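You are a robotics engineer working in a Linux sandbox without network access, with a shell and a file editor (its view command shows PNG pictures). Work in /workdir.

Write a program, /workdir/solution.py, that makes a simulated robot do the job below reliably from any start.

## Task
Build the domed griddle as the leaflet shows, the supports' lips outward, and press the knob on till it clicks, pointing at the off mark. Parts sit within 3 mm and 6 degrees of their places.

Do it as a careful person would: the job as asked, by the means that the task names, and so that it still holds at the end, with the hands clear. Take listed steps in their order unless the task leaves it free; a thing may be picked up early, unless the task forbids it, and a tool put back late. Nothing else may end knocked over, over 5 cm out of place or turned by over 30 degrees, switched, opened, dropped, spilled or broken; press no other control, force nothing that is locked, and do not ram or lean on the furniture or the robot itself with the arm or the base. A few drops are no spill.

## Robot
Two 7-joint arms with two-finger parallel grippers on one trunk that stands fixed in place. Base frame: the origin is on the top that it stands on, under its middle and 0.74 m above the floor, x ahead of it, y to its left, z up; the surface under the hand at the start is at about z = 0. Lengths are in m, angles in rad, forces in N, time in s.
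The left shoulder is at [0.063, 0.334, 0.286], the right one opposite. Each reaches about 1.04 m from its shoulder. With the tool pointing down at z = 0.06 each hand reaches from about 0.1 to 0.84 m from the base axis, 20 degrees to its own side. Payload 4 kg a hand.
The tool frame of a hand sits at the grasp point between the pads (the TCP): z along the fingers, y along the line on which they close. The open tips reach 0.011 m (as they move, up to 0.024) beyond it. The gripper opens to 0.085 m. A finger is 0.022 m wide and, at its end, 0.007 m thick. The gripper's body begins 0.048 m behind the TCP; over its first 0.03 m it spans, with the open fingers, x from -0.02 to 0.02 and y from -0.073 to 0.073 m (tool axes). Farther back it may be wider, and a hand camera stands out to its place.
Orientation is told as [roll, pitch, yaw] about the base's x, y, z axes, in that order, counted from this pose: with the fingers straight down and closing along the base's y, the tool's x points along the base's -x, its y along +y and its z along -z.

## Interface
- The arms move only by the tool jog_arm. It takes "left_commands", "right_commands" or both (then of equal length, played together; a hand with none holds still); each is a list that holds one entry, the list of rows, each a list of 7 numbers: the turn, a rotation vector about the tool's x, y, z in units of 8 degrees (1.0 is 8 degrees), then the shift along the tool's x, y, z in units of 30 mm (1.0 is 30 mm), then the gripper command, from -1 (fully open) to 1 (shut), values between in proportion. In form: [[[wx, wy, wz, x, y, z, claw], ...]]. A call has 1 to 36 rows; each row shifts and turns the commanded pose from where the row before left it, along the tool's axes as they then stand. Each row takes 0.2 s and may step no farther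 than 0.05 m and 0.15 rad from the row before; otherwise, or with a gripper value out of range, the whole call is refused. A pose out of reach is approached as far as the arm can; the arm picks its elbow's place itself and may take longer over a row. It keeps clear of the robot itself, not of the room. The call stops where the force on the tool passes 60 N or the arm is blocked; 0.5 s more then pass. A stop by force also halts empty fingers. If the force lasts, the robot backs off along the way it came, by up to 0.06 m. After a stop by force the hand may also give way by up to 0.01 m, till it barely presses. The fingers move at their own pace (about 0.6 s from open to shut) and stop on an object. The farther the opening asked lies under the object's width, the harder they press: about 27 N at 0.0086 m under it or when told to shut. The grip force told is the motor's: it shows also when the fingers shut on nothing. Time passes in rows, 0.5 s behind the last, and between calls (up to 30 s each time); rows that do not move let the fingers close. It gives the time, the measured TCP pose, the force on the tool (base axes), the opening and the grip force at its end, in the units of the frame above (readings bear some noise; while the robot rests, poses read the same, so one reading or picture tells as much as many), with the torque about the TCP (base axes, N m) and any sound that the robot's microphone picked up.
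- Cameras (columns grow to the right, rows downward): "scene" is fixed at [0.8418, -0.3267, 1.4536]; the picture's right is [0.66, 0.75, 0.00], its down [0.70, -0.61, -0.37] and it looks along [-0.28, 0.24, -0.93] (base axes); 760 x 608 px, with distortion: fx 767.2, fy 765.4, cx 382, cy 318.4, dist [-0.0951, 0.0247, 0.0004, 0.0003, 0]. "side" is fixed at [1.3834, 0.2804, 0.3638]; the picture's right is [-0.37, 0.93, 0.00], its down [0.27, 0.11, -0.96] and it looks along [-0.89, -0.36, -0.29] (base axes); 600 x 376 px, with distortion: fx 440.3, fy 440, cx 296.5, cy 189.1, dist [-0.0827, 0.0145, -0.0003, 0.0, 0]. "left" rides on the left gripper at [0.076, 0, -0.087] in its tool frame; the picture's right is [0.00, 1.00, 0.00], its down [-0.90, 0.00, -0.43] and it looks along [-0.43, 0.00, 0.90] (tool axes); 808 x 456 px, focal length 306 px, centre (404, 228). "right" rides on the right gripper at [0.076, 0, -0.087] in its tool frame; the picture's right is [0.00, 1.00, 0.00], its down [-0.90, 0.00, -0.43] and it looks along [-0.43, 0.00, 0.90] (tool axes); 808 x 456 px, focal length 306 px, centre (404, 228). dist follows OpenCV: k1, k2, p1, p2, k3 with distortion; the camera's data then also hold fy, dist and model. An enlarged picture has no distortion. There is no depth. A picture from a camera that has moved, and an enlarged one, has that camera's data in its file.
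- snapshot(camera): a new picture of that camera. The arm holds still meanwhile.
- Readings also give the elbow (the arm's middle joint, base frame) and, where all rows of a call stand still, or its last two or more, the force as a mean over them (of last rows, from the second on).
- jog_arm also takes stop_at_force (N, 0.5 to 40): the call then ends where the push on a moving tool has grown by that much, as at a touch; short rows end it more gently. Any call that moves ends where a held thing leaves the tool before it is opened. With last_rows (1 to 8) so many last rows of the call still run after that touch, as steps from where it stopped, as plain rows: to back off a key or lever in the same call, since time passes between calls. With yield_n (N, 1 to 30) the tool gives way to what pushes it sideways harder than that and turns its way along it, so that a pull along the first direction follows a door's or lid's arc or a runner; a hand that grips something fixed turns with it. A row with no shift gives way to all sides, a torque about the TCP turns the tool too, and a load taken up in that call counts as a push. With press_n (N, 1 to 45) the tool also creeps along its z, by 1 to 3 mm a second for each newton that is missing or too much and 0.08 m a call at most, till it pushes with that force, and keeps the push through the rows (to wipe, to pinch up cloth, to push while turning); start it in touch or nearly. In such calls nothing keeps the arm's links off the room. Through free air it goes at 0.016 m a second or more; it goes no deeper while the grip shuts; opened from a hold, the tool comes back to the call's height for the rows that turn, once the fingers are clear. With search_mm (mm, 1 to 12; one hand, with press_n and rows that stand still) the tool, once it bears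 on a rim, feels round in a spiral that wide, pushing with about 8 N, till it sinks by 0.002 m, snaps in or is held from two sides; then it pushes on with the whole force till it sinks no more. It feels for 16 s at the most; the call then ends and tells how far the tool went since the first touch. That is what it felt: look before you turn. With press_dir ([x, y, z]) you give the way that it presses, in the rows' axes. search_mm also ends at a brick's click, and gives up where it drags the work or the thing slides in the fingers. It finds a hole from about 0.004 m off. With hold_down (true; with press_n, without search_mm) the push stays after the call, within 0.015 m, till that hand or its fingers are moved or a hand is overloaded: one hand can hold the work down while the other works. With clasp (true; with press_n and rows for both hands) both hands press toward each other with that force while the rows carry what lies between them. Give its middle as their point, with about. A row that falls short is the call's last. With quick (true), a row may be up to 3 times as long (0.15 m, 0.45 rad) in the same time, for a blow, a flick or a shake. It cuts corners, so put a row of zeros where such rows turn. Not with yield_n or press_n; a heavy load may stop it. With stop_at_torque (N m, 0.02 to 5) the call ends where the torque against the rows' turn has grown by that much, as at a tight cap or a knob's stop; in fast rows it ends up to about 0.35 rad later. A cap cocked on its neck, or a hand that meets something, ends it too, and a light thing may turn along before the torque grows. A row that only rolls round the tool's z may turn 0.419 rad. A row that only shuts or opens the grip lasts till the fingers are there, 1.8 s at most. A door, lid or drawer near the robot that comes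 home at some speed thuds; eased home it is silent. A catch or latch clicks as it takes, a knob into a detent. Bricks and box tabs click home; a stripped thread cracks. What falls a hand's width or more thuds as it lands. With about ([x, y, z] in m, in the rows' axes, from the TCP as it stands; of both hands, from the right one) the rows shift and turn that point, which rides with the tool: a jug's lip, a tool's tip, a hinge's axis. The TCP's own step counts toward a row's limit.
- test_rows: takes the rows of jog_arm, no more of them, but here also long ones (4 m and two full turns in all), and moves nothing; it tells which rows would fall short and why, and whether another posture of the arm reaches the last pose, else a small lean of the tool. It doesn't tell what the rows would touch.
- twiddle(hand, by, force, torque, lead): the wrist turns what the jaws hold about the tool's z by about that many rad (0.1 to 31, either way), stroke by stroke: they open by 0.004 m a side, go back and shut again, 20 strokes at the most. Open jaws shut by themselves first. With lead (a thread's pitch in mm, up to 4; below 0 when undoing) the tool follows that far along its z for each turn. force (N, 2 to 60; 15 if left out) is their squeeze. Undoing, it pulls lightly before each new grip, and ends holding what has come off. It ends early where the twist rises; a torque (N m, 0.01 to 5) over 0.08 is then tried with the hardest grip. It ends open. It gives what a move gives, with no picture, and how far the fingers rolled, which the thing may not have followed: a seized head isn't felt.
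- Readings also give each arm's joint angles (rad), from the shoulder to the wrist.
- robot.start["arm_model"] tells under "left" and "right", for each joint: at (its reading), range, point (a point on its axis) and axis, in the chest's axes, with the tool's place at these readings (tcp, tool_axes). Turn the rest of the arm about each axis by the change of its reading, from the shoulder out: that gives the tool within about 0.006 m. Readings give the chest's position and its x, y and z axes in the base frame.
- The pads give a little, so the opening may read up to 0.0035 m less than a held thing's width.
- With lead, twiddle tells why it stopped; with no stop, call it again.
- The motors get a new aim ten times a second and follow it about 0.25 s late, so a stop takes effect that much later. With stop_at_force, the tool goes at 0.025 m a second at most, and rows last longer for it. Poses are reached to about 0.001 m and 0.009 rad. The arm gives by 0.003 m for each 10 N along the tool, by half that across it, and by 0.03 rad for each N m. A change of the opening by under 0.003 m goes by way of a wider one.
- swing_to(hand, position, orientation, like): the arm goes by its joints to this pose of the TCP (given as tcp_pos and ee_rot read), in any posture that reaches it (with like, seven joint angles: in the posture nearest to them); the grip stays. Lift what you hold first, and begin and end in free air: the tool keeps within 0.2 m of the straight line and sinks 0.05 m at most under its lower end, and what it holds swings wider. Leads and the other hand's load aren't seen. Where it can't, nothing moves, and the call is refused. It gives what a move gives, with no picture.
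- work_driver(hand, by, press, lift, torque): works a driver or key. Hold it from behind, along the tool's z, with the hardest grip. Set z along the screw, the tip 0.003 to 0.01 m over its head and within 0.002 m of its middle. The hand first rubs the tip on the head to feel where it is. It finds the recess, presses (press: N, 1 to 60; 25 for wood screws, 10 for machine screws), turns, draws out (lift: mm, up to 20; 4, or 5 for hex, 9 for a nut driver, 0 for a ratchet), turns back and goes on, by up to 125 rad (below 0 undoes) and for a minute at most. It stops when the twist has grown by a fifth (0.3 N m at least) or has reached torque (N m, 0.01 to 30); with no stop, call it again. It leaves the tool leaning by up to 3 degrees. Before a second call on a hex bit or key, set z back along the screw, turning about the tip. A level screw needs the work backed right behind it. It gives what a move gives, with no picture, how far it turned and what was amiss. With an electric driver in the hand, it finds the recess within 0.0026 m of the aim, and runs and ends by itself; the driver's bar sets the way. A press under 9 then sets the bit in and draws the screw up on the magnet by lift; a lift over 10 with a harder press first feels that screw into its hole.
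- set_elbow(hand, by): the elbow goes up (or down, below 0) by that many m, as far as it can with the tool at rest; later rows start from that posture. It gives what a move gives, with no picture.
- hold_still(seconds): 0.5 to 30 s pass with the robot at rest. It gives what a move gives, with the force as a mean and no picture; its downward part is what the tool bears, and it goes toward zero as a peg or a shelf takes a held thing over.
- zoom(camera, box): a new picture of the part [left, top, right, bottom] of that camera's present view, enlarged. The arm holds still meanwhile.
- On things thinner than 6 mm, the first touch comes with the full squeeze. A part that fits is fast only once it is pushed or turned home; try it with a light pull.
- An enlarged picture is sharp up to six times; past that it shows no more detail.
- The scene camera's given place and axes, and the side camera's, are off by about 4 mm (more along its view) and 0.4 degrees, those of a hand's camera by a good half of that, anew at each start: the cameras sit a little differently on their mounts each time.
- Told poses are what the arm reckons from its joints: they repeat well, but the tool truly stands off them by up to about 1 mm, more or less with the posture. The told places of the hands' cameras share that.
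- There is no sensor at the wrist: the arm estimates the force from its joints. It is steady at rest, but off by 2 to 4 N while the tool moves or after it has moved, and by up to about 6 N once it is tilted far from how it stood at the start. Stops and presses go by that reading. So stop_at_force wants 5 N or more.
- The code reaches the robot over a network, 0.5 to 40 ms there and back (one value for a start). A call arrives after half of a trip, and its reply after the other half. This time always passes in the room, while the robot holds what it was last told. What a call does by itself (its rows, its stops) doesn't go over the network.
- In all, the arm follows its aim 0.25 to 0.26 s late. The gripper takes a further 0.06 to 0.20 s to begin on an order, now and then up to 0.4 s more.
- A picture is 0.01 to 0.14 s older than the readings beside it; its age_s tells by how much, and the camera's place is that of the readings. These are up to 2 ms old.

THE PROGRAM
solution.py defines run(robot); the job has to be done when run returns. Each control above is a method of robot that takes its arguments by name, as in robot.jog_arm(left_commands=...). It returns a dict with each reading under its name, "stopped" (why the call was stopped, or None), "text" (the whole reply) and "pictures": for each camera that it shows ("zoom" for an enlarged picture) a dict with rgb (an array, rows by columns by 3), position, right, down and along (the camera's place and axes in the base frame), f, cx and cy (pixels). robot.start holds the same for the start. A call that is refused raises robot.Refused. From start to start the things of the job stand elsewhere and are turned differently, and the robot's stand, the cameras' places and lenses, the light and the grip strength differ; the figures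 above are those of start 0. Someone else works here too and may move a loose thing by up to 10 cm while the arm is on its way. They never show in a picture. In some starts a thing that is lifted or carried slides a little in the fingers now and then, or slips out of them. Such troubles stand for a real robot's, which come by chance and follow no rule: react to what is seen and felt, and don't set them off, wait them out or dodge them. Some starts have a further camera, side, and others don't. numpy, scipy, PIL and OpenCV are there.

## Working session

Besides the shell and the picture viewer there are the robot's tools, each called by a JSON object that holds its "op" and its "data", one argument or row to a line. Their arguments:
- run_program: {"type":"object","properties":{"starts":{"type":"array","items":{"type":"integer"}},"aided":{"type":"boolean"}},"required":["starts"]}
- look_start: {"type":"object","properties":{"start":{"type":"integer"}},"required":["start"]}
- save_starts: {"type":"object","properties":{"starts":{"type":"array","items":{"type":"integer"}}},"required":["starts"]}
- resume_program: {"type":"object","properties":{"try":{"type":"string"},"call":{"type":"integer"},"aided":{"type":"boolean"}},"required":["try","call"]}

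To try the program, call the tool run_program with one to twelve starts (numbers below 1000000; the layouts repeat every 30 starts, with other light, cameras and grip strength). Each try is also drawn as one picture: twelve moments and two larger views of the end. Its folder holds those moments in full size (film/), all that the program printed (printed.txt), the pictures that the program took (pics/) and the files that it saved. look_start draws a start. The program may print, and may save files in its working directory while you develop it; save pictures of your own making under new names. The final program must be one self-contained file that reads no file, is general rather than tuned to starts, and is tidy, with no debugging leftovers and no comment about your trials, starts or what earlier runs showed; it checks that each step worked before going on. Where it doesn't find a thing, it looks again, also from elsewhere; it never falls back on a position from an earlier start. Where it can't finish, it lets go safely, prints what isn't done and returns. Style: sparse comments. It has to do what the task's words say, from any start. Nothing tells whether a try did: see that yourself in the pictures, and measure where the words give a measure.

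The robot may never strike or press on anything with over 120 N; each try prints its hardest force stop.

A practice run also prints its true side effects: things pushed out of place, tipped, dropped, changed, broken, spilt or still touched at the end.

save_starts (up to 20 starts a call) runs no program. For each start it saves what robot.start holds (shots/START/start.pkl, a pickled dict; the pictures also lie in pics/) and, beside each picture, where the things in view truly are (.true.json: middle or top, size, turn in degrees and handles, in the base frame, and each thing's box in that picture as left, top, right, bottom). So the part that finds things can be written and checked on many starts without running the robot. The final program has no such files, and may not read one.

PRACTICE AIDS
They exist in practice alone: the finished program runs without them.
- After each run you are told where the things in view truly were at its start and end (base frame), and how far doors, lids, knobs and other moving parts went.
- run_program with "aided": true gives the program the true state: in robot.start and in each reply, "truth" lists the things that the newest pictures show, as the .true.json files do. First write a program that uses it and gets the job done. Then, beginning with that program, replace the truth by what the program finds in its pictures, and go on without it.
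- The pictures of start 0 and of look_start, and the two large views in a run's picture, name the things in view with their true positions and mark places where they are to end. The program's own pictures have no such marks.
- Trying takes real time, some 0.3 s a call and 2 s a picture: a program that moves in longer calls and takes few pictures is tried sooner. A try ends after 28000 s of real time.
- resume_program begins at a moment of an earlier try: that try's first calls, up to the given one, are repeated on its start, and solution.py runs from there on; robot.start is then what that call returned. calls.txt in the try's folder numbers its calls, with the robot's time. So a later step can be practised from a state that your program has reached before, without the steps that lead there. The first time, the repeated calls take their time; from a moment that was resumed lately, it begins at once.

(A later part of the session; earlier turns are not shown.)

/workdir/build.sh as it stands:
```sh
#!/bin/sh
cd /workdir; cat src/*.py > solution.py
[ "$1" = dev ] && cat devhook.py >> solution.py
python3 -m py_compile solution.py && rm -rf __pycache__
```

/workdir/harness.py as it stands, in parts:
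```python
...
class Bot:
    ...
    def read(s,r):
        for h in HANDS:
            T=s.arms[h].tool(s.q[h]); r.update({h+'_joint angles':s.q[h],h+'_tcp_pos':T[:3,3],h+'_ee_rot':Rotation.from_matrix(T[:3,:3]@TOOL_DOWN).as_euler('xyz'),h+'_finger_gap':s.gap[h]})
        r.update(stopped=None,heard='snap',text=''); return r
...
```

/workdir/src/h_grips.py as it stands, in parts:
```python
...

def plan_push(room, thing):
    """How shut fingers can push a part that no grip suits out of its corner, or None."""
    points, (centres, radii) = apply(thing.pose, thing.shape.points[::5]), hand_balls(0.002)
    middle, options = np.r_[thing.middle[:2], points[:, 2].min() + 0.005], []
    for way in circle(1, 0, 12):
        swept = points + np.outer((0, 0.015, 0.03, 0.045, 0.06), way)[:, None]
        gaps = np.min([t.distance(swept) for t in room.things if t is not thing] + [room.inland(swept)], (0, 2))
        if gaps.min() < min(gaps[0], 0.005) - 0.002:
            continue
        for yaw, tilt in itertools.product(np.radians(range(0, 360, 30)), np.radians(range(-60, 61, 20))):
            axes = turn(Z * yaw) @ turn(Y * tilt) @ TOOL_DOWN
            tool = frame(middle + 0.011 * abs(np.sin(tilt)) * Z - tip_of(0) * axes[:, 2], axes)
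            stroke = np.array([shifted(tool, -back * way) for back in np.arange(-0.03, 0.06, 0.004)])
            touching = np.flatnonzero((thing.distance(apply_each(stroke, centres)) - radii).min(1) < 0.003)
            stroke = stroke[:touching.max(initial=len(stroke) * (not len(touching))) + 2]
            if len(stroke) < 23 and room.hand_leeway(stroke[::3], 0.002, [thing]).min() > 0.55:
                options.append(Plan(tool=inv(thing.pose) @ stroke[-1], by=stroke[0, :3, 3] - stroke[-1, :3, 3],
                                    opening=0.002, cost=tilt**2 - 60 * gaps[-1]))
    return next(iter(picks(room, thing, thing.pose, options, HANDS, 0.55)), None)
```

```bash
cd /workdir && cat devhook.py; cat /tmp/h11.py; cat ed.py
```

```text
# ================= dev tracing =================
import pickle, time, traceback
np.set_printoptions(precision=4, suppress=True, linewidth=200)
LOG = open("log.txt", "w")
DEV = SimpleNamespace(truth={}, rig=None, n=0, views=[], calls=0)
def log(*a):
    print(f"[{DEV.calls:3d} {DEV.rig.state['clock'] if DEV.rig else 0:6.1f}]", *a, file=LOG, flush=True)
def mm(v): return np.round(np.array(v) * 1e3, 1)
def ps(T): return f"{mm(T[:3,3])} yaw{np.degrees(yaw_of(T)):.1f} up{np.round(T[2,:3],2)}"
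class Spy:
    def __init__(s, robot): s.robot = robot; s.start = robot.start; s.Refused = robot.Refused; s.note(robot.start)
    def note(s, r):
        for t in r.get("truth", []) or []:
            k = t["name"].split()[-1]
            L = DEV.truth.setdefault(k, [])
            L[:] = [u for u in L if k == "support" and np.linalg.norm(np.array(u["centre"]) - t["centre"]) > 0.01] + [t]
    def __getattr__(s, name):
        def f(**k):
            DEV.calls += 1
            try: r = getattr(s.robot, name)(**k)
            except s.robot.Refused as e: log("REFUSED", name, e, {a: np.round(b, 2) for a, b in k.items() if a in ("position", "like")}, k.get("hand"), [DEV.rig.joints(h) for h in HANDS]); raise
            s.note(r)
            if name == "test_rows": log("  . test", r["text"][:200])
            elif name not in ("zoom", "snapshot"):
                hs = [h for h in HANDS if h + "_commands" in k or k.get("hand") == h]
                o = {a: b for a, b in k.items() if "commands" not in a and a not in ("position", "orientation", "like", "hand", "press_dir")}
                n = max([len(k[h + "_commands"][0]) for h in HANDS if h + "_commands" in k] + [0])
                log("  .", name[:5], n, *[f"{a[:5]}={b}" for a, b in o.items()], *[f"{h[0]}{mm(r[h+'_tcp_pos'])} F{np.round(r[h+'_ft_force'],1)} g{r[h+'_finger_gap']}" for h in hs],
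                    f"dq{np.abs(np.array(k['like'])-r[k['hand']+'_joint angles']).max():.2f}" if "like" in k else "", "STOP " + r["stopped"].split(";")[0][8:110].replace("the force on the tool changed by as much as was asked", "touch") if r["stopped"] else "", "HEARD " + str(r["heard"]) if r.get("heard") else "",
                    *[l[:200] for l in r["text"].split("\n") if not l.startswith(("left", "right", "clock", "chest", "heard", "stopped")) and l.strip()], *[l[:200] for l in r["text"].split("\n") if "short" in l])
            return r
        return f
def versus(kind, T):
    c = apply(T, SHAPES[kind].middle); L = DEV.truth.get(kind, [])
    if not L: return ""
    t = min(L, key=lambda t: np.linalg.norm(c - t["centre"]))
    return f" ERR{mm(c - t['centre'])} dyaw{np.degrees(wrap(yaw_of(T) - np.radians(t['yaw']))):.1f} tilt{t['tilt']}"
def trace(owner, name, show=None):
    f = getattr(owner, name) if owner else globals()[name]
    def g(*a, **k):
        t0 = time.process_time()
        if not show: log(">", name, *[x.kind if isinstance(x, Thing) else x for x in a[1:] if isinstance(x, (Thing, str))])
        try: r = f(*a, **k)
        except Trouble as e: log("!", name, e); raise
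        except Exception: log("!!!", traceback.format_exc()); raise
        if show: log(name, show(r, *a, **k), f"{time.process_time()-t0:.1f}s")
        return r
    setattr(owner, name, g) if owner else globals().__setitem__(name, g)
def draw_fit(tag, shape, T, view):
    im = view.rgb.copy(); im[view.clear == 0] = im[view.clear == 0] // 4 * 3 + np.array([0, 0, 60], "u1")
    for u in edge_samples(shape, T, view)[1]: cv2.circle(im, (int(u[0] * 16), int(u[1] * 16)), 12, (0, 255, 0), -1, cv2.LINE_AA, 4)
    DEV.n += 1; cv2.imwrite(f"f{DEV.calls:03d}_{DEV.n:03d}_{tag}.jpg", im[..., ::-1], [cv2.IMWRITE_JPEG_QUALITY, 88])
def kind_of(shape): return [k for k, s in SHAPES.items() if s is shape][0]
_view = Rig.view
def dump_things(): return [(t.kind, t.pose, None if t.seat is None else [s is t.seat for s in SEATS[t.kind]].index(True)) for t in DEV.room.things]
def view(self, camera, picture, wide=True):
    DEV.rig = self; v = DEV.last = _view(self, camera, picture, wide); v.tag = DEV.calls
    pic = {k: x for k, x in picture.items() if k != "rgb"}
    DEV.views.append(dict(call=DEV.calls, camera=camera, pic=pic, png=cv2.imencode(".png", picture["rgb"])[1], clear=cv2.imencode(".png", v.clear)[1], fix=self.fixes.get(camera), tool=v.tool, tint=self.tints.get(camera), wide=wide,
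                          held={h: (l.thing.kind, l.grip) for h, l in self.held.items() if l}, things=dump_things(), table=DEV.room.table, walls=DEV.room.walls, q={h: self.joints(h) for h in HANDS}, truth={k: list(x) for k, x in DEV.truth.items()}))
    return v
Rig.view = view
_room = Room.__init__
def room_init(self, rig): _room(self, rig); DEV.room = self; DEV.rig = rig
Room.__init__ = room_init
def show_examine(r, s, thing, views, *a, **k):
    draw_fit("ex_" + thing.kind, thing.shape, r.pose, views[-1])
    return f"{thing.kind} {bool(r)} col{r.colour:.2f} edg{r.edges:.2f} {ps(r.pose)}{versus(thing.kind, r.pose)}"
trace(Finder, "examine", show_examine)
def show_base(r, s, views, *a, **k):
    b = s.room.one("base"); draw_fit("base", b.shape, b.pose, views[-1]); return f"{ps(b.pose)}{versus('base', b.pose)} share{DEV.share:.2f}"
trace(Finder, "measure_base", show_base)
_fe = fit_edges
def fit_edges(*a, **k):
    r = _fe(*a, **k); DEV.share = r[1]; DEV.x = r[0]; return r
_fp = fit_round
def fit_round(shape, T, views, *a, **k):
    r = _fp(shape, T, views, *a, **k)
    log(kind_of(shape), "fit", ps(r[0]), versus(kind_of(shape), r[0]), f"share{r[1]:.2f}")
    if shape is SHAPES["dome"]:
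        for v in views: draw_fit("dome", shape, r[0], v)
    return r
_id = identify
def identify(*a, **k): DEV.seen = _id(*a, **k); return DEV.seen
_cal = Finder.calibrate
def cal(s, hand):
    new = hand not in s.rig.fixes; _cal(s, hand)
    if new: log("calibrate", hand, mm(DEV.x[:3]), np.degrees(DEV.x[3:6]), f"share{DEV.share:.2f}", ps(s.room.one("base").pose), versus("base", s.room.one("base").pose))
Finder.calibrate = cal
def show_held(r, s, hand, view, *a, **k):
    l = s.rig.held[hand]; draw_fit("held_" + l.thing.kind, l.thing.shape, view.tool @ l.grip, view)
    return f"{l.thing.kind} change {r[0]*1e3:.1f}mm {np.degrees(r[1]):.1f}deg {versus(l.thing.kind, view.tool @ l.grip)}"
trace(Job, "in_hand", show_held)
trace(None, "plan_move", lambda r, room, t, goal, *a, **k: f"{t.kind} " + (f"{r.hand} goal{ps(r.goal)} c{r.cost:.1f} w{r.width} lean{np.degrees(np.arccos(-0.99999*(t.pose @ r.tool)[2,2])):.0f} q{np.round(r.start,2)}" if r else "NONE"))
for n in ("plan_carry", "plan_drag"): trace(None, n, lambda r, *a, **k: "NONE" if not r else f"c{r.cost:.1f} {ps(r.goal)} " + " ".join(f"{h} w{g.width} lean{np.degrees(np.arccos(-0.99999*g.tool[2,2])):.0f} q{np.round(g.track[0],2)}..{np.round(g.track[-1],2)}" for h, g in r.grips.items()))
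_route = Room.route
def route(s, hand, goal):
    t0 = time.process_time(); r = _route(s, hand, goal)
    if r is None or len(r) > 1: log("route", hand, r and len(r), f"{time.process_time()-t0:.1f}s")
    return r
Room.route = route
trace(Rig, "settle", lambda r, s, hand, T, *a: f"{mm(s.tool(hand)[:3,3]-T[:3,3])} {np.round(np.degrees(turn_vector(s.tool(hand)[:3,:3] @ T[:3,:3].T)),2)}")
_spot = Finder.spot
def spot(s, views):
    n = len(s.room.things); _spot(s, views)
    for t in s.room.things[n:]: log("spotted", t.kind, ps(t.pose), versus(t.kind, t.pose))
Finder.spot = spot
def show_sits(r, s, thing, *a):
    draw_fit("sits_" + thing.kind, thing.shape, DEV.seen.pose, DEV.last)
    return f"{thing.kind} {r} off {ps(inv(s.room.one('base').pose @ thing.seat) @ DEV.seen.pose)} col{DEV.seen.colour:.2f} edg{DEV.seen.edges:.2f}{versus(thing.kind, DEV.seen.pose)}"
trace(Job, "sits", show_sits)
trace(Job, "lower", lambda r, s, hand, tool, *a: f"{r} {mm(s.rig.tool(hand)[:3,3]-tool[:3,3])}")
trace(Job, "carry", lambda r, s, *a, **k: " ".join(f"q{np.round(s.rig.joints(h),2)}" for h in HANDS))
for n in ("fit_part", "fit_dome", "take", "set_down", "check", "inspect", "ease_down"): trace(Job, n)
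for n in ("study", "comb", "forget"): trace(Finder, n)
FORCE = 0.0
DOME_SLIP = False
_carry = Job.carry
def carry(s, *poses, **k):
    if DOME_SLIP and len(s.rig.loads()) == 2 and len(poses) == 2 and not hasattr(DEV, "domed"):
        DEV.domed = True; _carry(s, poses[0], between(poses[0], poses[1], DEV.rng.choice([0.05, 0.3, 0.6, 0.95])))
        DEV.pending = HANDS[DEV.rng.integers(2)]; drop(s.rig)
    return _carry(s, *poses, **k)
Job.carry = carry
_take = Job.take
def take(s, plan, replan):
    plan = _take(s, plan, replan)
    if not hasattr(DEV, "rng"): DEV.rng = np.random.default_rng(int(s.rig.robot.start["pictures"]["scene"]["rgb"].astype(int).sum())); DEV.forced = []
    if DEV.rng.random() < FORCE and DEV.forced.count(plan.thing.kind) < 1 + (plan.thing.kind == "support"):
        DEV.forced.append(plan.thing.kind); DEV.pending = plan.hand
        if DEV.rng.random() < 0.55: drop(s.rig)
    return plan
def drop(rig):
    hand, DEV.pending = DEV.pending, None; log("FORCED DROP", rig.held[hand].thing.kind, mm(rig.tool(hand)[:3, 3]))
    rig.robot.robot.jog_arm(**{hand + "_commands": [[[0] * 6 + [max(-1, 1 - (rig.gap(hand) + 0.02) / 0.0425)]] * 3]})
    rig.robot.robot.jog_arm(**{hand + "_commands": [[[0] * 6 + [1]]]}); DEV.calls += 2
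    rig.move(hand, rig.aims[hand], rest=1)
_swing = Rig.swing
def swing(s, hand, goal):
    if getattr(DEV, "pending", None) == hand and s.held[hand]:
        DEV.pending = None; _swing(s, hand, s.joints(hand) + DEV.rng.uniform(0.3, 1) * (goal - s.joints(hand))); DEV.pending = hand; drop(s)
    _swing(s, hand, goal)
Rig.swing = swing
Job.take = take
_run = run
def run(robot):
    try: _run(Spy(robot))
    except Exception: log(traceback.format_exc()); print(traceback.format_exc()[-600:])
    finally:
        pickle.dump(DEV.views, open("views.pkl", "wb")); print("calls", DEV.calls, "clock", DEV.rig.state["clock"])
import sys; sys.path.insert(0,'/workdir')
from harness import *
def trial(a):
    n,seed=a
    rng=np.random.default_rng(seed); j=make(n); j.survey(); r=j.room
    kind=['body','ring','cap','knob','support'][rng.integers(5)]; r.things.remove(r.one(kind))
    T=dropped(r,kind,np.array([0.06,rng.uniform(-0.1,0.1),0]),rng); th=Thing(kind,T); r.things.append(th); story=f'{n} {kind} {th.middle} up{T[2,:3]}'
    for k in range(4):
        if j.plan_part(th) or j.plan_detour(th): return k,story
        t0=time.process_time(); p=plan_push(r,th)
        if not p: return -1,story+' NO PUSH'
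        th.pose=shifted(th.pose,unit(p.by)*(np.linalg.norm(p.by)-0.004)); story+=f' push{p.by} {p.hand} {time.process_time()-t0:.0f}s'
    return -1,story
if __name__=='__main__':
    with Pool(2) as P: R=P.map(trial,[(STARTS[k%30],k) for k in range(120)],1)
    for k,s in R:
        if k: print(k,s)
    print(np.unique([k for k,s in R],return_counts=True))
def sub(f,a,b):
    s=open(f).read(); assert s.count(a)==1,(f,a,s.count(a)); open(f,'w').write(s.replace(a,b))
def cut(f,a,b,new):
    s=open(f).read(); i=s.index(a); j=s.index(b,i); open(f,'w').write(s[:i]+new+s[j:])
A,B,C,D,E_,F_,G_,H,I,J,K,L,M=['src/'+n+'.py' for n in 'a_head b_shapes c_models d_view e_find f_arm g_room h_grips i_dome j_rig k_worker l_finder m_job'.split()]
```

```bash
cd /workdir && rm -rf /tmp/src_push && cp -r src /tmp/src_push && python3 - <<'E'
from ed import *
s=open(H).read(); i=s.index("def plan_push"); open(H,'w').write(s[:i])
E
diff -r src /tmp/src_023; ./build.sh; wc -l solution.py; awk 'length>120' solution.py | wc -l; tail -5 solution.py; grep -n "truth\|open(\|pickle\|np.load\|imread\|imwrite\|DEV\|FORCE" solution.py; grep -n "print(" solution.py; python3 - <<'E'
import ast,re,collections
s=open('/workdir/solution.py').read(); t=ast.parse(s)
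names=set()
for n in ast.walk(t):
    if isinstance(n,(ast.FunctionDef,ast.ClassDef)): names.add(n.name)
for n in t.body:
    if isinstance(n,ast.Assign):
        for x in ast.walk(n):
            if isinstance(x,ast.Name) and isinstance(x.ctx,ast.Store): names.add(x.id)
print([n for n in names if len(re.findall(r'\b'+n+r'\b',s))<2])
E
grep -n "#" solution.py
```

```text
diff -r src/g_room.py /tmp/src_023/g_room.py
121,122c121
<             load, edge = centres[:, -1], min(0.08, self.inland(self.balls(hand)[0][0, -1]))
<             ratios += [1 + (self.inland(load) - edge) / 0.08, 1 + (CEILING - load[:, 2]) / 0.05]
---
>             ratios += [self.inland(centres[:, -1]) / 0.08, 1 + (CEILING - centres[:, -1, 2]) / 0.05]
153,155c152,153
<                 hops = np.vstack([np.outer((0.05, 0.1, 0.2, 0.3), Z), self.random.normal(0.1 * Z, 0.08, (12, 3))])
<                 lifted = shifted(np.tile(arm.tool(end), (len(hops), 1, 1)), hops)
<                 via = np.vstack([via, arm.solve(np.tile(end, (len(hops), 1)), lifted, 8)[0]])
---
>                 lifted = np.array([raised(arm.tool(end), h) for h in (0.05, 0.1, 0.2, 0.3)])
>                 via = np.vstack([via, arm.solve(np.tile(end, (4, 1)), lifted, 8)[0]])
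diff -r src/m_job.py /tmp/src_023/m_job.py
315c315
<                 self.attempt(self.set_down, hand, [T for roll in rolls for T in resting_places(room, load.thing, roll)])
---
>                 self.set_down(hand, [T for roll in rolls for T in resting_places(room, load.thing, roll)])
2113 solution.py
0
        print("Not done: " + ", ".join(self.undone()) if self.undone() else "The griddle is built.")


def run(robot):
    Job(robot).build()
2082:            print(f"Trouble: {trouble}")
2109:        print("Not done: " + ", ".join(self.undone()) if self.undone() else "The griddle is built.")
['__bool__', 'run']
42:# ---------------------------------------------------------------- frames
123:# ---------------------------------------------------------------- shapes
184:# ---------------------------------------------------------------- the things, in metres
255:# The rim of the lip's narrow top shows only as an outline.
258:# Where each part ends, on the base; the supports have a socket each.
300:# ---------------------------------------------------------------- pictures
465:# ---------------------------------------------------------------- finding things by colour
467:# Mean and spread of red over green, blue over green and brightness (logarithms), counted from the table's.
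524:# For each kind: the turn after which it looks the same, and level patches as (colour, weight, points).
598:# ---------------------------------------------------------------- small parts from close by
606:# The ways in which each part can lie, as turns in degrees.
614:# The turns in which a disc, or a support, can lean on something.
714:# ---------------------------------------------------------------- arms
821:# ---------------------------------------------------------------- the room, and ways through it
1021:# ---------------------------------------------------------------- gripping the small parts
1023:# Widths across the part's y and x, height of the grip's middle, how far the tips go past it, their lowest place.
1031:# A support can also be pinched end to end, beside its lip or on it: the widths and the grips' middles.
1033:# The lean (degrees) at which an overturned part is set down: the discs then tip upright, the knob lies on its side.
1172:# ---------------------------------------------------------------- gripping the dome
1264:# ---------------------------------------------------------------- the robot
1413:# ---------------------------------------------------------------- getting about
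1478:# ---------------------------------------------------------------- keeping track of things
1480:# How many there are of each kind, and the score from which a sighting counts; big things come first.
1754:# ---------------------------------------------------------------- the job
1756:# How far above its seat a part is still clear of it.
```

```bash
cd /workdir && cat src/c_models.py src/d_view.py src/i_dome.py
```

```text
# ---------------------------------------------------------------- the things, in metres

PLATE = 0.04
PLATE_HALF = np.array([0.115, 0.1375])
BURNER = np.array([0.0, 0.0225, 0.0])
STEM = np.array([0.0, -0.106, 0.0])
SOCKETS = [frame(BURNER, yaw=a) @ frame(0.0975 * X) for a in np.radians([90, 210, 330])]
TABLE_HALF = np.array([0.6, 0.425])
HANDLE = np.array([0.13, 0.0, 0.022])


def base_shape():
    solids = [corners([-0.115, 0.115], [-0.1375, 0.1375], [0.01, PLATE]),
              disc(0.003, PLATE, PLATE + 0.023, count=16) + BURNER + 0.035 * X,
              disc(0.003, PLATE, PLATE + 0.015, 0.0009, 16) + STEM]
    paint = PLATE + 0.0003
    marks = [circle(0.0157, PLATE) + BURNER, rectangle([-0.1002, 0.1002], [-0.135, -0.077], paint),
             np.array([[0, -0.0888, paint], [0.0042, -0.0786, paint], [-0.0042, -0.0786, paint]])]
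    for T in SOCKETS:
        solids.append(apply(T, corners([-0.0139, 0.0139], [-0.012, 0.012], [PLATE, PLATE + 0.0116])))
        marks.append(apply(T, rectangle([-0.0075, 0.0075], [-0.0055, 0.0055], PLATE + 0.0116)))
    return Shape(solids, [(m, Z) for m in marks], 0.0015)


def dome_shape():
    ball = (0.1**2 + 0.045**2) / 0.09
    rings = [circle(r, 0.055 - ball + np.sqrt(ball**2 - r**2), 48) for r in np.linspace(0.1, 0.01, 6)]
    solids = [np.vstack([circle(0.1, 0, 48)] + rings)]
    for side in (1, -1):
        solids.append(disc(0.009, -0.034, 0.034, 0.002, 20)[:, [0, 2, 1]] + HANDLE * [side, 1, 1])
        solids += [corners([side * 0.085, side * 0.13], [y * 0.018, y * 0.026], [0.0215, 0.0235]) for y in (1, -1)]
    return Shape(solids, spacing=0.003)


def leaflet_shape():
    slope = frame((0, -0.0965, 0.003), turn(np.radians(59.8) * X))
    board = apply(slope, corners([-0.21, 0.21], [0, 0.303], [-0.002, 0]))
    strut = apply(slope, rectangle([-0.18, 0.18], [0.01, 0.29], -0.003))
    panels = [rectangle([-0.2015, 0.2015], [0.009, 0.272], 0), rectangle([-0.067, 0.067], [0.009, 0.272], 0),
              rectangle([-0.2015, 0.2015], [0.097, 0.184], 0)]
    return Shape([board, corners([-0.21, 0.21], [-0.092, 0.097], [0, 0.003]), np.vstack([strut, strut * [1, 1, 0]])],
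                 [(apply(slope, panel), slope[:3, 2]) for panel in panels], 0.005)


FORK = [corners([0.025, 0.0397], [s * 0.0042, s * 0.0076], [0.016, 0.024]) for s in (1, -1)]
POINTER = rectangle([-0.0017, 0.0017], [0.001, 0.0145], 0.0214)
LIP = np.vstack([corners([0.0042, 0.0109], [-0.0066, 0.0066], [0.0407]),
                 corners([0.0087, 0.0109], [-0.0066, 0.0066], [0.0517])])
RACK_HOLES = [frame((x, 0, 0.005)) for x in (-0.06, 0, 0.06)]

SHAPES = {
    "base": base_shape(),
    "body": Shape([disc(0.015, 0, 0.017, 0.0008), disc(0.0259, 0.016, 0.022, 0.0008),
                   disc(0.0259, 0.022, 0.032, 0.0008)] + FORK,
                  [(circle(0.0192, 0.032, 36), Z), (circle(0.011, 0, 36), -Z)], 0.0015),
    "ring": Shape([disc(0.0177, 0, 0.01, 0.0008), disc(0.0277, 0.009, 0.022, 0.0005)],
                  [(circle(0.0153, 0.022, 36), Z), (circle(0.0153, 0, 36), -Z)], 0.0015),
    "cap": Shape([disc(0.014, 0, 0.01, 0.001), disc(0.0278, 0.008, 0.017, 0.0018)], spacing=0.0015),
    "knob": Shape([disc(0.0165, 0, 0.0143, 0.0005), disc(0.0165, 0.0143, 0.021, 0.002)],
                  [(POINTER, Z), (circle(0.0038, 0, 16), -Z)], 0.0015),
    "support": Shape([corners([-0.0068, 0.0068], [-0.0046, 0.0046], [0, 0.011]),
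                      corners([-0.0109, 0.0109], [-0.0066, 0.0066], [0.011, 0.0407]), LIP]),
    "dome": dome_shape(),
    "rack": Shape([corners([-0.08, 0.08], [-0.016, 0.016], [0, 0.016])],
                  [(apply(T, rectangle([-0.0075, 0.0075], [-0.0055, 0.0055], 0.011)), Z) for T in RACK_HOLES], 0.003),
    "leaflet": leaflet_shape(),
    "trunk": Shape([disc(0.052, 0, 0.08, count=12), corners([-0.125, 0.082], [-0.032, 0.032], [0.065, 0.13]),
                    np.vstack([circle(0.024, 0.1, 8) + 0.01 * X, circle(0.024, 0.9, 8) - 0.232 * X]),
                    corners([-0.3, -0.09], [-0.06, 0.06], [0.75, 0.95])], spacing=1),
    "column": Shape([disc(0.056, 0, 0.33, count=12)], spacing=1),
}
# The rim of the lip's narrow top shows only as an outline.
SHAPES["support"].sharp &= SHAPES["support"].points[:, 2] < 0.0515

# Where each part ends, on the base; the supports have a socket each.
SEATS = {
    "body": [frame(BURNER + 0.024 * Z)],
    "ring": [frame(BURNER + 0.048 * Z)],
    "cap": [frame(BURNER + 0.0635 * Z)],
    "support": [raised(T, 0.041) for T in SOCKETS],
    "knob": [frame(STEM + 0.041 * Z)],
    "dome": [frame(BURNER + 0.0817 * Z)],
}
ROUND = ("ring", "cap")


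def tip_of(gap):
    """How far the finger tips reach past the TCP; they swing out as the gripper shuts."""
    return 0.0572 * np.sqrt(1 - (gap / 0.1143 - 0.094) ** 2) - 0.0324


def hand_balls(gap):
    """Centres (tool frame) and radii of balls that cover the hand."""
    tip, half = tip_of(gap), gap / 2
    across, along = (-0.0095, -0.005, 0, 0.005, 0.0095), tip - np.array([0.0015, 0.007, 0.014, 0.023, 0.033])
    finger = [(*p, 0.0015) for p in corners(across, [half + 0.0015], along)]
    finger += [(*p, 0.0015) for p in corners(across[::2], [half + 0.006], along[:1])]
    finger += [(*p, 0.004) for p in corners([-0.0065, 0, 0.0065], [half + 0.0095], along[1:] - 0.003)]
    finger += [(0, half + 0.014, tip - 0.053, 0.016), (0, 0.03 + 0.6 * half, -0.06, 0.019),
               (0, 0.042 + 0.3 * half, -0.08, 0.019), (0, 0.017, -0.068, 0.021), (0.058, 0.02, -0.155, 0.03)]
    rest = [(0, 0, -0.1, 0.042), (0, 0, -0.135, 0.043), (-0.042, 0, -0.1, 0.026), (0.081, 0, -0.098, 0.025),
            (0.055, 0, -0.11, 0.015)]
    balls = np.vstack([finger, np.array(finger) * [1, -1, 1, 1], rest])
    return balls[:, :3], balls[:, 3]


def hand_outline(gap):
    """The parts of the hand that its own camera sees."""
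    tip, half = tip_of(gap), gap / 2
    finger = [corners([-0.0125, 0.0125], [half - 0.0005, half + 0.016], [tip + 0.0015, tip - 0.04]),
              np.vstack([corners([-0.016, 0.016], [half - 0.003, half + 0.033], [tip - 0.04]),
                         corners([-0.021, 0.021], [0.002, 0.075], [-0.075])])]
    palm = corners([-0.021, 0.021], [-0.035, 0.035], [-0.046, -0.08])
    return finger + [f * [1, -1, 1] for f in finger] + [palm]


# ---------------------------------------------------------------- pictures


class View:
    """A picture with its camera. Blockers are (shape, pose) pairs that may stand in front of things."""

    def __init__(self, picture, fix=None, tool=None):
        self.rgb = np.ascontiguousarray(picture["rgb"])
        axes = np.array([picture["right"], picture["down"], picture["along"]], float).T
        self.told = frame(picture["position"], Rotation.from_matrix(axes).as_matrix())
        self.pose = self.told if fix is None else self.told @ fix
        self.focal = np.array([picture["f"], picture.get("fy", picture["f"])])
        self.centre = np.array([picture["cx"], picture["cy"]]) - 0.5
        self.dist = np.array(picture.get("dist", np.zeros(5)), float)
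        self.size = np.array(self.rgb.shape[1::-1])
        self.clear = np.ones(self.rgb.shape[:2], "u1")
        self.tool, self.blockers, self.blurred, self.colours = tool, [], {}, {}

    @property
    def eye(self):
        return self.pose[:3, 3]

    def bend(self, r2):
        r2 = np.minimum(r2, 1.5)
        return 1 + r2 * (self.dist[0] + r2 * self.dist[1])

    def pixels(self, local):
        flat = local[..., :2] / np.maximum(local[..., 2:], 1e-3)
        return flat * self.bend((flat**2).sum(-1, keepdims=True)) * self.focal + self.centre

    def project(self, points):
        return self.pixels(apply(inv(self.pose), points))

    def on_level(self, pixels, z):
        flat = bent = (np.asarray(pixels, float) - self.centre) / self.focal
        for _ in range(5):
            flat = bent / self.bend((flat**2).sum(-1, keepdims=True))
        ray = np.concatenate([flat, np.ones_like(flat[..., :1])], -1) @ self.pose[:3, :3].T
        return self.eye + ray * (z - self.eye[2]) / np.minimum(ray[..., 2:], -1e-3)

    def holds(self, pixels, border=2):
        return ((pixels > border) & (pixels < self.size - 1 - border)).all(-1)

    def scale(self, point):
        """Pixels to the metre at that point."""
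        return self.focal[0] / max((point - self.eye) @ self.pose[:3, 2], 0.02)

    def draw(self, image, solids, value, shrink=1, corner=0):
        for solid in solids:
            local = apply(inv(self.pose), solid)
            local = local[local[:, 2] > 0.015]
            if len(local) > 2:
                pixels = (self.pixels(local).clip(-3e4, 3e4) + 0.5) / shrink - 0.5 - corner
                cv2.fillConvexPoly(image, cv2.convexHull(np.int32(16 * pixels)), value, shift=4)
        return image

    def unblocked(self, points):
        pixels = self.project(points)
        free = self.holds(pixels, 4) & (sample(self.clear, pixels) > 0)
        for shape, T in self.blockers:
            free &= ~shape.hides(apply(inv(T), self.eye), apply(inv(T), points))
        return free

    def smooth(self, sigma):
        sigma = round(2 * sigma) / 2
        if sigma not in self.blurred:
            self.blurred[sigma] = cv2.GaussianBlur(np.log(self.rgb.astype("f4") + 25), (0, 0), sigma)
        return self.blurred[sigma]


def sample(image, pixels):
    flat = np.asarray(pixels, "f4").reshape(-1, 2)
    grid = np.resize(flat, (len(flat) // 1024 + 1, 1024, 2))
    values = cv2.remap(image, grid, None, cv2.INTER_LINEAR, borderMode=cv2.BORDER_REPLICATE)
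    return values.reshape(-1, *image.shape[2:])[: len(flat)].reshape(*np.shape(pixels)[:-1], *image.shape[2:])


def edge_samples(shape, T, view):
    """The shape's edge points that this view shows, with their pixels and the edges' normals there."""
    shown = shape.edges(apply(inv(T), view.eye))
    points = apply(T, shape.points[shown])
    pixels = view.project(points)
    step = view.project(points + 1e-4 * shape.tangents[shown] @ T[:3, :3].T) - pixels
    keep = view.unblocked(points) & (np.linalg.norm(step, axis=1) > 2.5e-5 * view.scale(T[:3, 3]))
    return shape.points[shown][keep], pixels[keep], unit(step[keep, ::-1]) * [1, -1]


def nearest_edges(view, pixels, normals, reach):
    """For each pixel: the offset to the likeliest edge along its normal, and that edge's strength (0 to 1)."""
    sigma = float(np.clip(reach / 7, 1, 4))
    step = sigma / 2
    offsets = np.arange(-np.ceil(reach / step) - 2, np.ceil(reach / step) + 3) * step
    line = pixels[:, None] + offsets[:, None] * normals[:, None]
    along = 1.5 * sigma * normals[:, None, ::-1] * [1, -1]
    profile = sum(sample(view.smooth(sigma), line + k * along) for k in (-1, 0, 1)) / 3
    slope = np.linalg.norm(profile[:, 2:] - profile[:, :-2], axis=2)
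    before, here, after, offsets = slope[:, :-2], slope[:, 1:-1], slope[:, 2:], offsets[2:-2]
    strength = here**2 / (here**2 + 0.04**2) * ((here > before) & (here >= after))
    best = (strength * here**0.25 * np.exp(-1.5 * (offsets / reach) ** 2)).argmax(1)
    pick = np.arange(len(pixels)), best
    fine = (before[pick] - after[pick]) / np.minimum(before[pick] - 2 * here[pick] + after[pick], -1e-9) / 2
    return offsets[best] + step * fine.clip(-1, 1), strength[pick]


def nudge(x):
    return frame(x[:3], turn(x[3:6]))


def fit_edges(shape, views, poses, spread, reaches):
    """Finds the numbers x, each expected within its spread, that lay the shape's edges on the pictures'.

    poses(x) gives the shape's pose for each view. Returns x and the share of the edges that were matched.
    """
    spread = np.asarray(spread, float)
    x, share = np.zeros(len(spread)), 0.0
    for reach in reaches:
        matches = []
        for view, T in zip(views, poses(x)):
            points, pixels, normals = edge_samples(shape, T, view)
            scale = view.scale(apply(T, shape.middle))
            within = max(reach * scale, 2.0)
            offset, strength = nearest_edges(view, pixels, normals, within) if len(points) else ([], [])
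            matches.append((points, normals, (pixels * normals).sum(1) + offset, strength, within, scale))
        strength = np.concatenate([m[3] for m in matches])
        if len(strength) < 25:
            return x, 0.0
        within = np.concatenate([np.full(len(m[0]), m[4]) for m in matches])
        near = np.concatenate([np.full(len(m[0]), max(0.0005 * m[5], 0.8)) for m in matches])

        def misses(y):
            return np.concatenate([(v.project(apply(T, m[0])) * m[1]).sum(1) - m[2]
                                   for v, T, m in zip(views, poses(y), matches)])

        miss = misses(x)
        slopes = np.array([misses(x + d) - miss for d in np.diag(spread) * 1e-3]).T * 1e3
        change = np.zeros(len(x))
        for soft in (0.8, 0.5, 0.3, 0.2, 0.2):
            weight = strength / (1 + ((miss + slopes @ change) / (soft * within)) ** 2) ** 2 / (4 * within) ** 2
            weighted = slopes.T * weight * 8
            change = -np.linalg.solve(weighted @ slopes + np.eye(len(x)), weighted @ miss + x / spread)
        x = x + change * spread
        share = float(np.mean(strength * (np.abs(miss + slopes @ change) < near)))
    return x, share


COARSE = (0.005, 0.004, 0.003, 0.002, 0.0013, 0.0008, 0.0006)
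FINE = COARSE[3:]
ROUGH = (0.012, 0.008, 0.005, 0.003)


def fit_pose(shape, T, views, spread, reaches=COARSE):
    """Refines T by shifts and turns along the base's axes (spread: six numbers) about the shape's middle."""
    pivot = frame(apply(T, shape.middle))
    local = inv(pivot) @ T
    x, share = fit_edges(shape, views, lambda y: [pivot @ nudge(y) @ local] * len(views), spread, reaches)
    return pivot @ nudge(x) @ local, share


def fit_round(shape, T, views, spread, step):
    """The best of several fits that begin a step off T, shifted or turned."""
    starts = [shifted(T @ frame(yaw=side * step / shape.radius), by)
              for side in (0, 1, -1) for by in (0, *circle(step, 0, 4 if side else 6))]
    return max((fit_pose(shape, U, views, spread, ROUGH[1:] + FINE) for U in starts), key=lambda fit: fit[1])


# ---------------------------------------------------------------- gripping the dome

CARRY = 0.115


def handle_grips(side):
    """Poses of the tool on one handle, pinching its ends or its middle, each with the opening to come with."""
    found = []
    for yaw, tilt in itertools.product(range(0, 360, 90), range(-60, 61, 15)):
        axes = turn(Z * np.radians(yaw)) @ turn(Y * np.radians(tilt)) @ TOOL_DOWN
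        width, opening = (0.018, 0.032) if yaw % 180 else (0.068, 0.085)
        tool = frame(HANDLE * [side, 1, 1] + (0.011 - tip_of(width)) * axes[:, 2], axes)
        centres, radii = hand_balls(opening)
        if (SHAPES["dome"].distance(apply(tool, centres)) - radii).min() > 0.003:
            found.append(Plan(tool=tool, width=width, opening=opening, cost=np.radians(tilt) ** 2))
    return found


def follow(room, hand, dome, side, path):
    """The ways, the best first, in which this hand can hold that handle along the dome's path."""
    arm, options = room.arms[hand], handle_grips(side)
    tools = np.array([grip.tool for grip in options])
    near, far = backed_off(path[0] @ tools, path[0][2, 3] + 0.12)
    stages = np.array([far, near, *(T @ tools for T in path), *backed_off(path[-1] @ tools, path[-1][2, 3] + 0.1)])
    spare = np.array([room.hand_leeway(stages[:, k], grip.opening, [dome]).min() for k, grip in enumerate(options)])
    q, index = arm.postures(far)
    track, strain, leeway = [], 0, spare[index]
    for T in stages if len(q) else ():
        q, reached = arm.solve(q, T[index], 4)
        track.append(q)
        strain = np.maximum(strain, arm.strain(q))
        leeway = np.minimum(leeway, room.link_leeway(hand, q) * (reached & (q[:, 3] > 0.3) & (arm.slack(q) > 0.12)))
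    ways = [options[i].dearer(strain[k] + 3 / leeway[k], track=np.array(track)[:, k])
            for k, i in enumerate(index) if leeway[k] > 1]
    return sorted(ways, key=lambda way: way.cost)


def plan_carry(room, dome, start, goals):
    """The best pair of grips for carrying the dome from start to one of the goals, or None."""
    best, lowest = None, apply(start, dome.shape.vertices)[:, 2].min()
    height = start[2, 3] + max(CARRY - lowest, 0.04)
    for goal, side in itertools.product(goals, (1, -1)):
        lifted, above = raised(start, height - start[2, 3]), raised(goal, height - goal[2, 3])
        aloft = np.array([lifted] + line(lifted, above, 0.05, 0.2))
        path = [start, *line(start, lifted)[:-1], *aloft, goal]
        if room.leeway(apply_each(aloft, dome.shape.points[::8]), 0.005, [dome]).min() < 1:
            continue
        lefts = follow(room, "left", dome, side, path)[:40]
        rights = follow(room, "right", dome, -side, path)[:40] if lefts else []
        for hand, way in [("left", way) for way in lefts] + [("right", way) for way in rights]:
            way.balls = room.balls(hand, way.track[::2], way.opening)
        for left, right in sorted(itertools.product(lefts, rights), key=lambda pair: pair[0].cost + pair[1].cost)[:300]:
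            cost = left.cost + right.cost + 0.2 * apart(start, goal)[1]
            if best and cost > best.cost:
                break
            room_between = spacing(left.balls, right.balls).min()
            cost += 25 * max(0, 0.1 - room_between)
            if room_between > 0.04 and (not best or cost < best.cost):
                best = Plan(grips={"left": left, "right": right}, path=[lifted, above], goal=goal, cost=cost)
    return best


def plan_drag(room, dome, goals):
    """How one hand can slide the dome to where two can carry it from, or None."""
    shoulders = np.array([room.arms[hand].shoulder for hand in HANDS])

    def stretch(T):
        handles = apply(T, [HANDLE, HANDLE * [-1, 1, 1]])
        return min(np.linalg.norm(h - shoulders, axis=1).max() for h in (handles, handles[::-1]))

    steps, yaws = np.linspace(-0.2, 0.2, 11), np.radians(range(-90, 91, 15))
    places = [shifted(dome.pose @ frame(yaw=yaw), by) for by in corners(steps, steps, [0]) for yaw in yaws]
    places.sort(key=lambda T: max(stretch(T), 0.7) + np.dot(apart(T, dome.pose), (0.25, 0.02))
                + 0.03 * min(apart(T, goal)[1] for goal in goals))
    tried = []
    for T in places:
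        path = [dome.pose] + line(dome.pose, T, 0.03, 0.15)
        if len(tried) > 15 or room.inland(T[:3, 3]) < 0.11 or any(np.dot(apart(T, U), (1, 0.15)) < 0.07 for U in tried):
            continue
        leeway = room.leeway(apply_each(raised(np.array(path), 0.012), dome.shape.points[::4]), 0.004, [dome])
        if leeway.min() < min(leeway[0], 4):
            continue
        tried.append(T)
        if plan_carry(room, dome, T, goals):
            ways = [(way.cost + 2 * (way.width < 0.03), hand, way)
                    for hand in HANDS for side in (1, -1) for way in follow(room, hand, dome, side, path)]
            if ways:
                cost, hand, way = min(ways, key=lambda w: w[0])
                return Plan(grips={hand: way}, path=[raised(dome.pose, 0.003), raised(T, 0.003)], goal=T, cost=cost)
    return None
```

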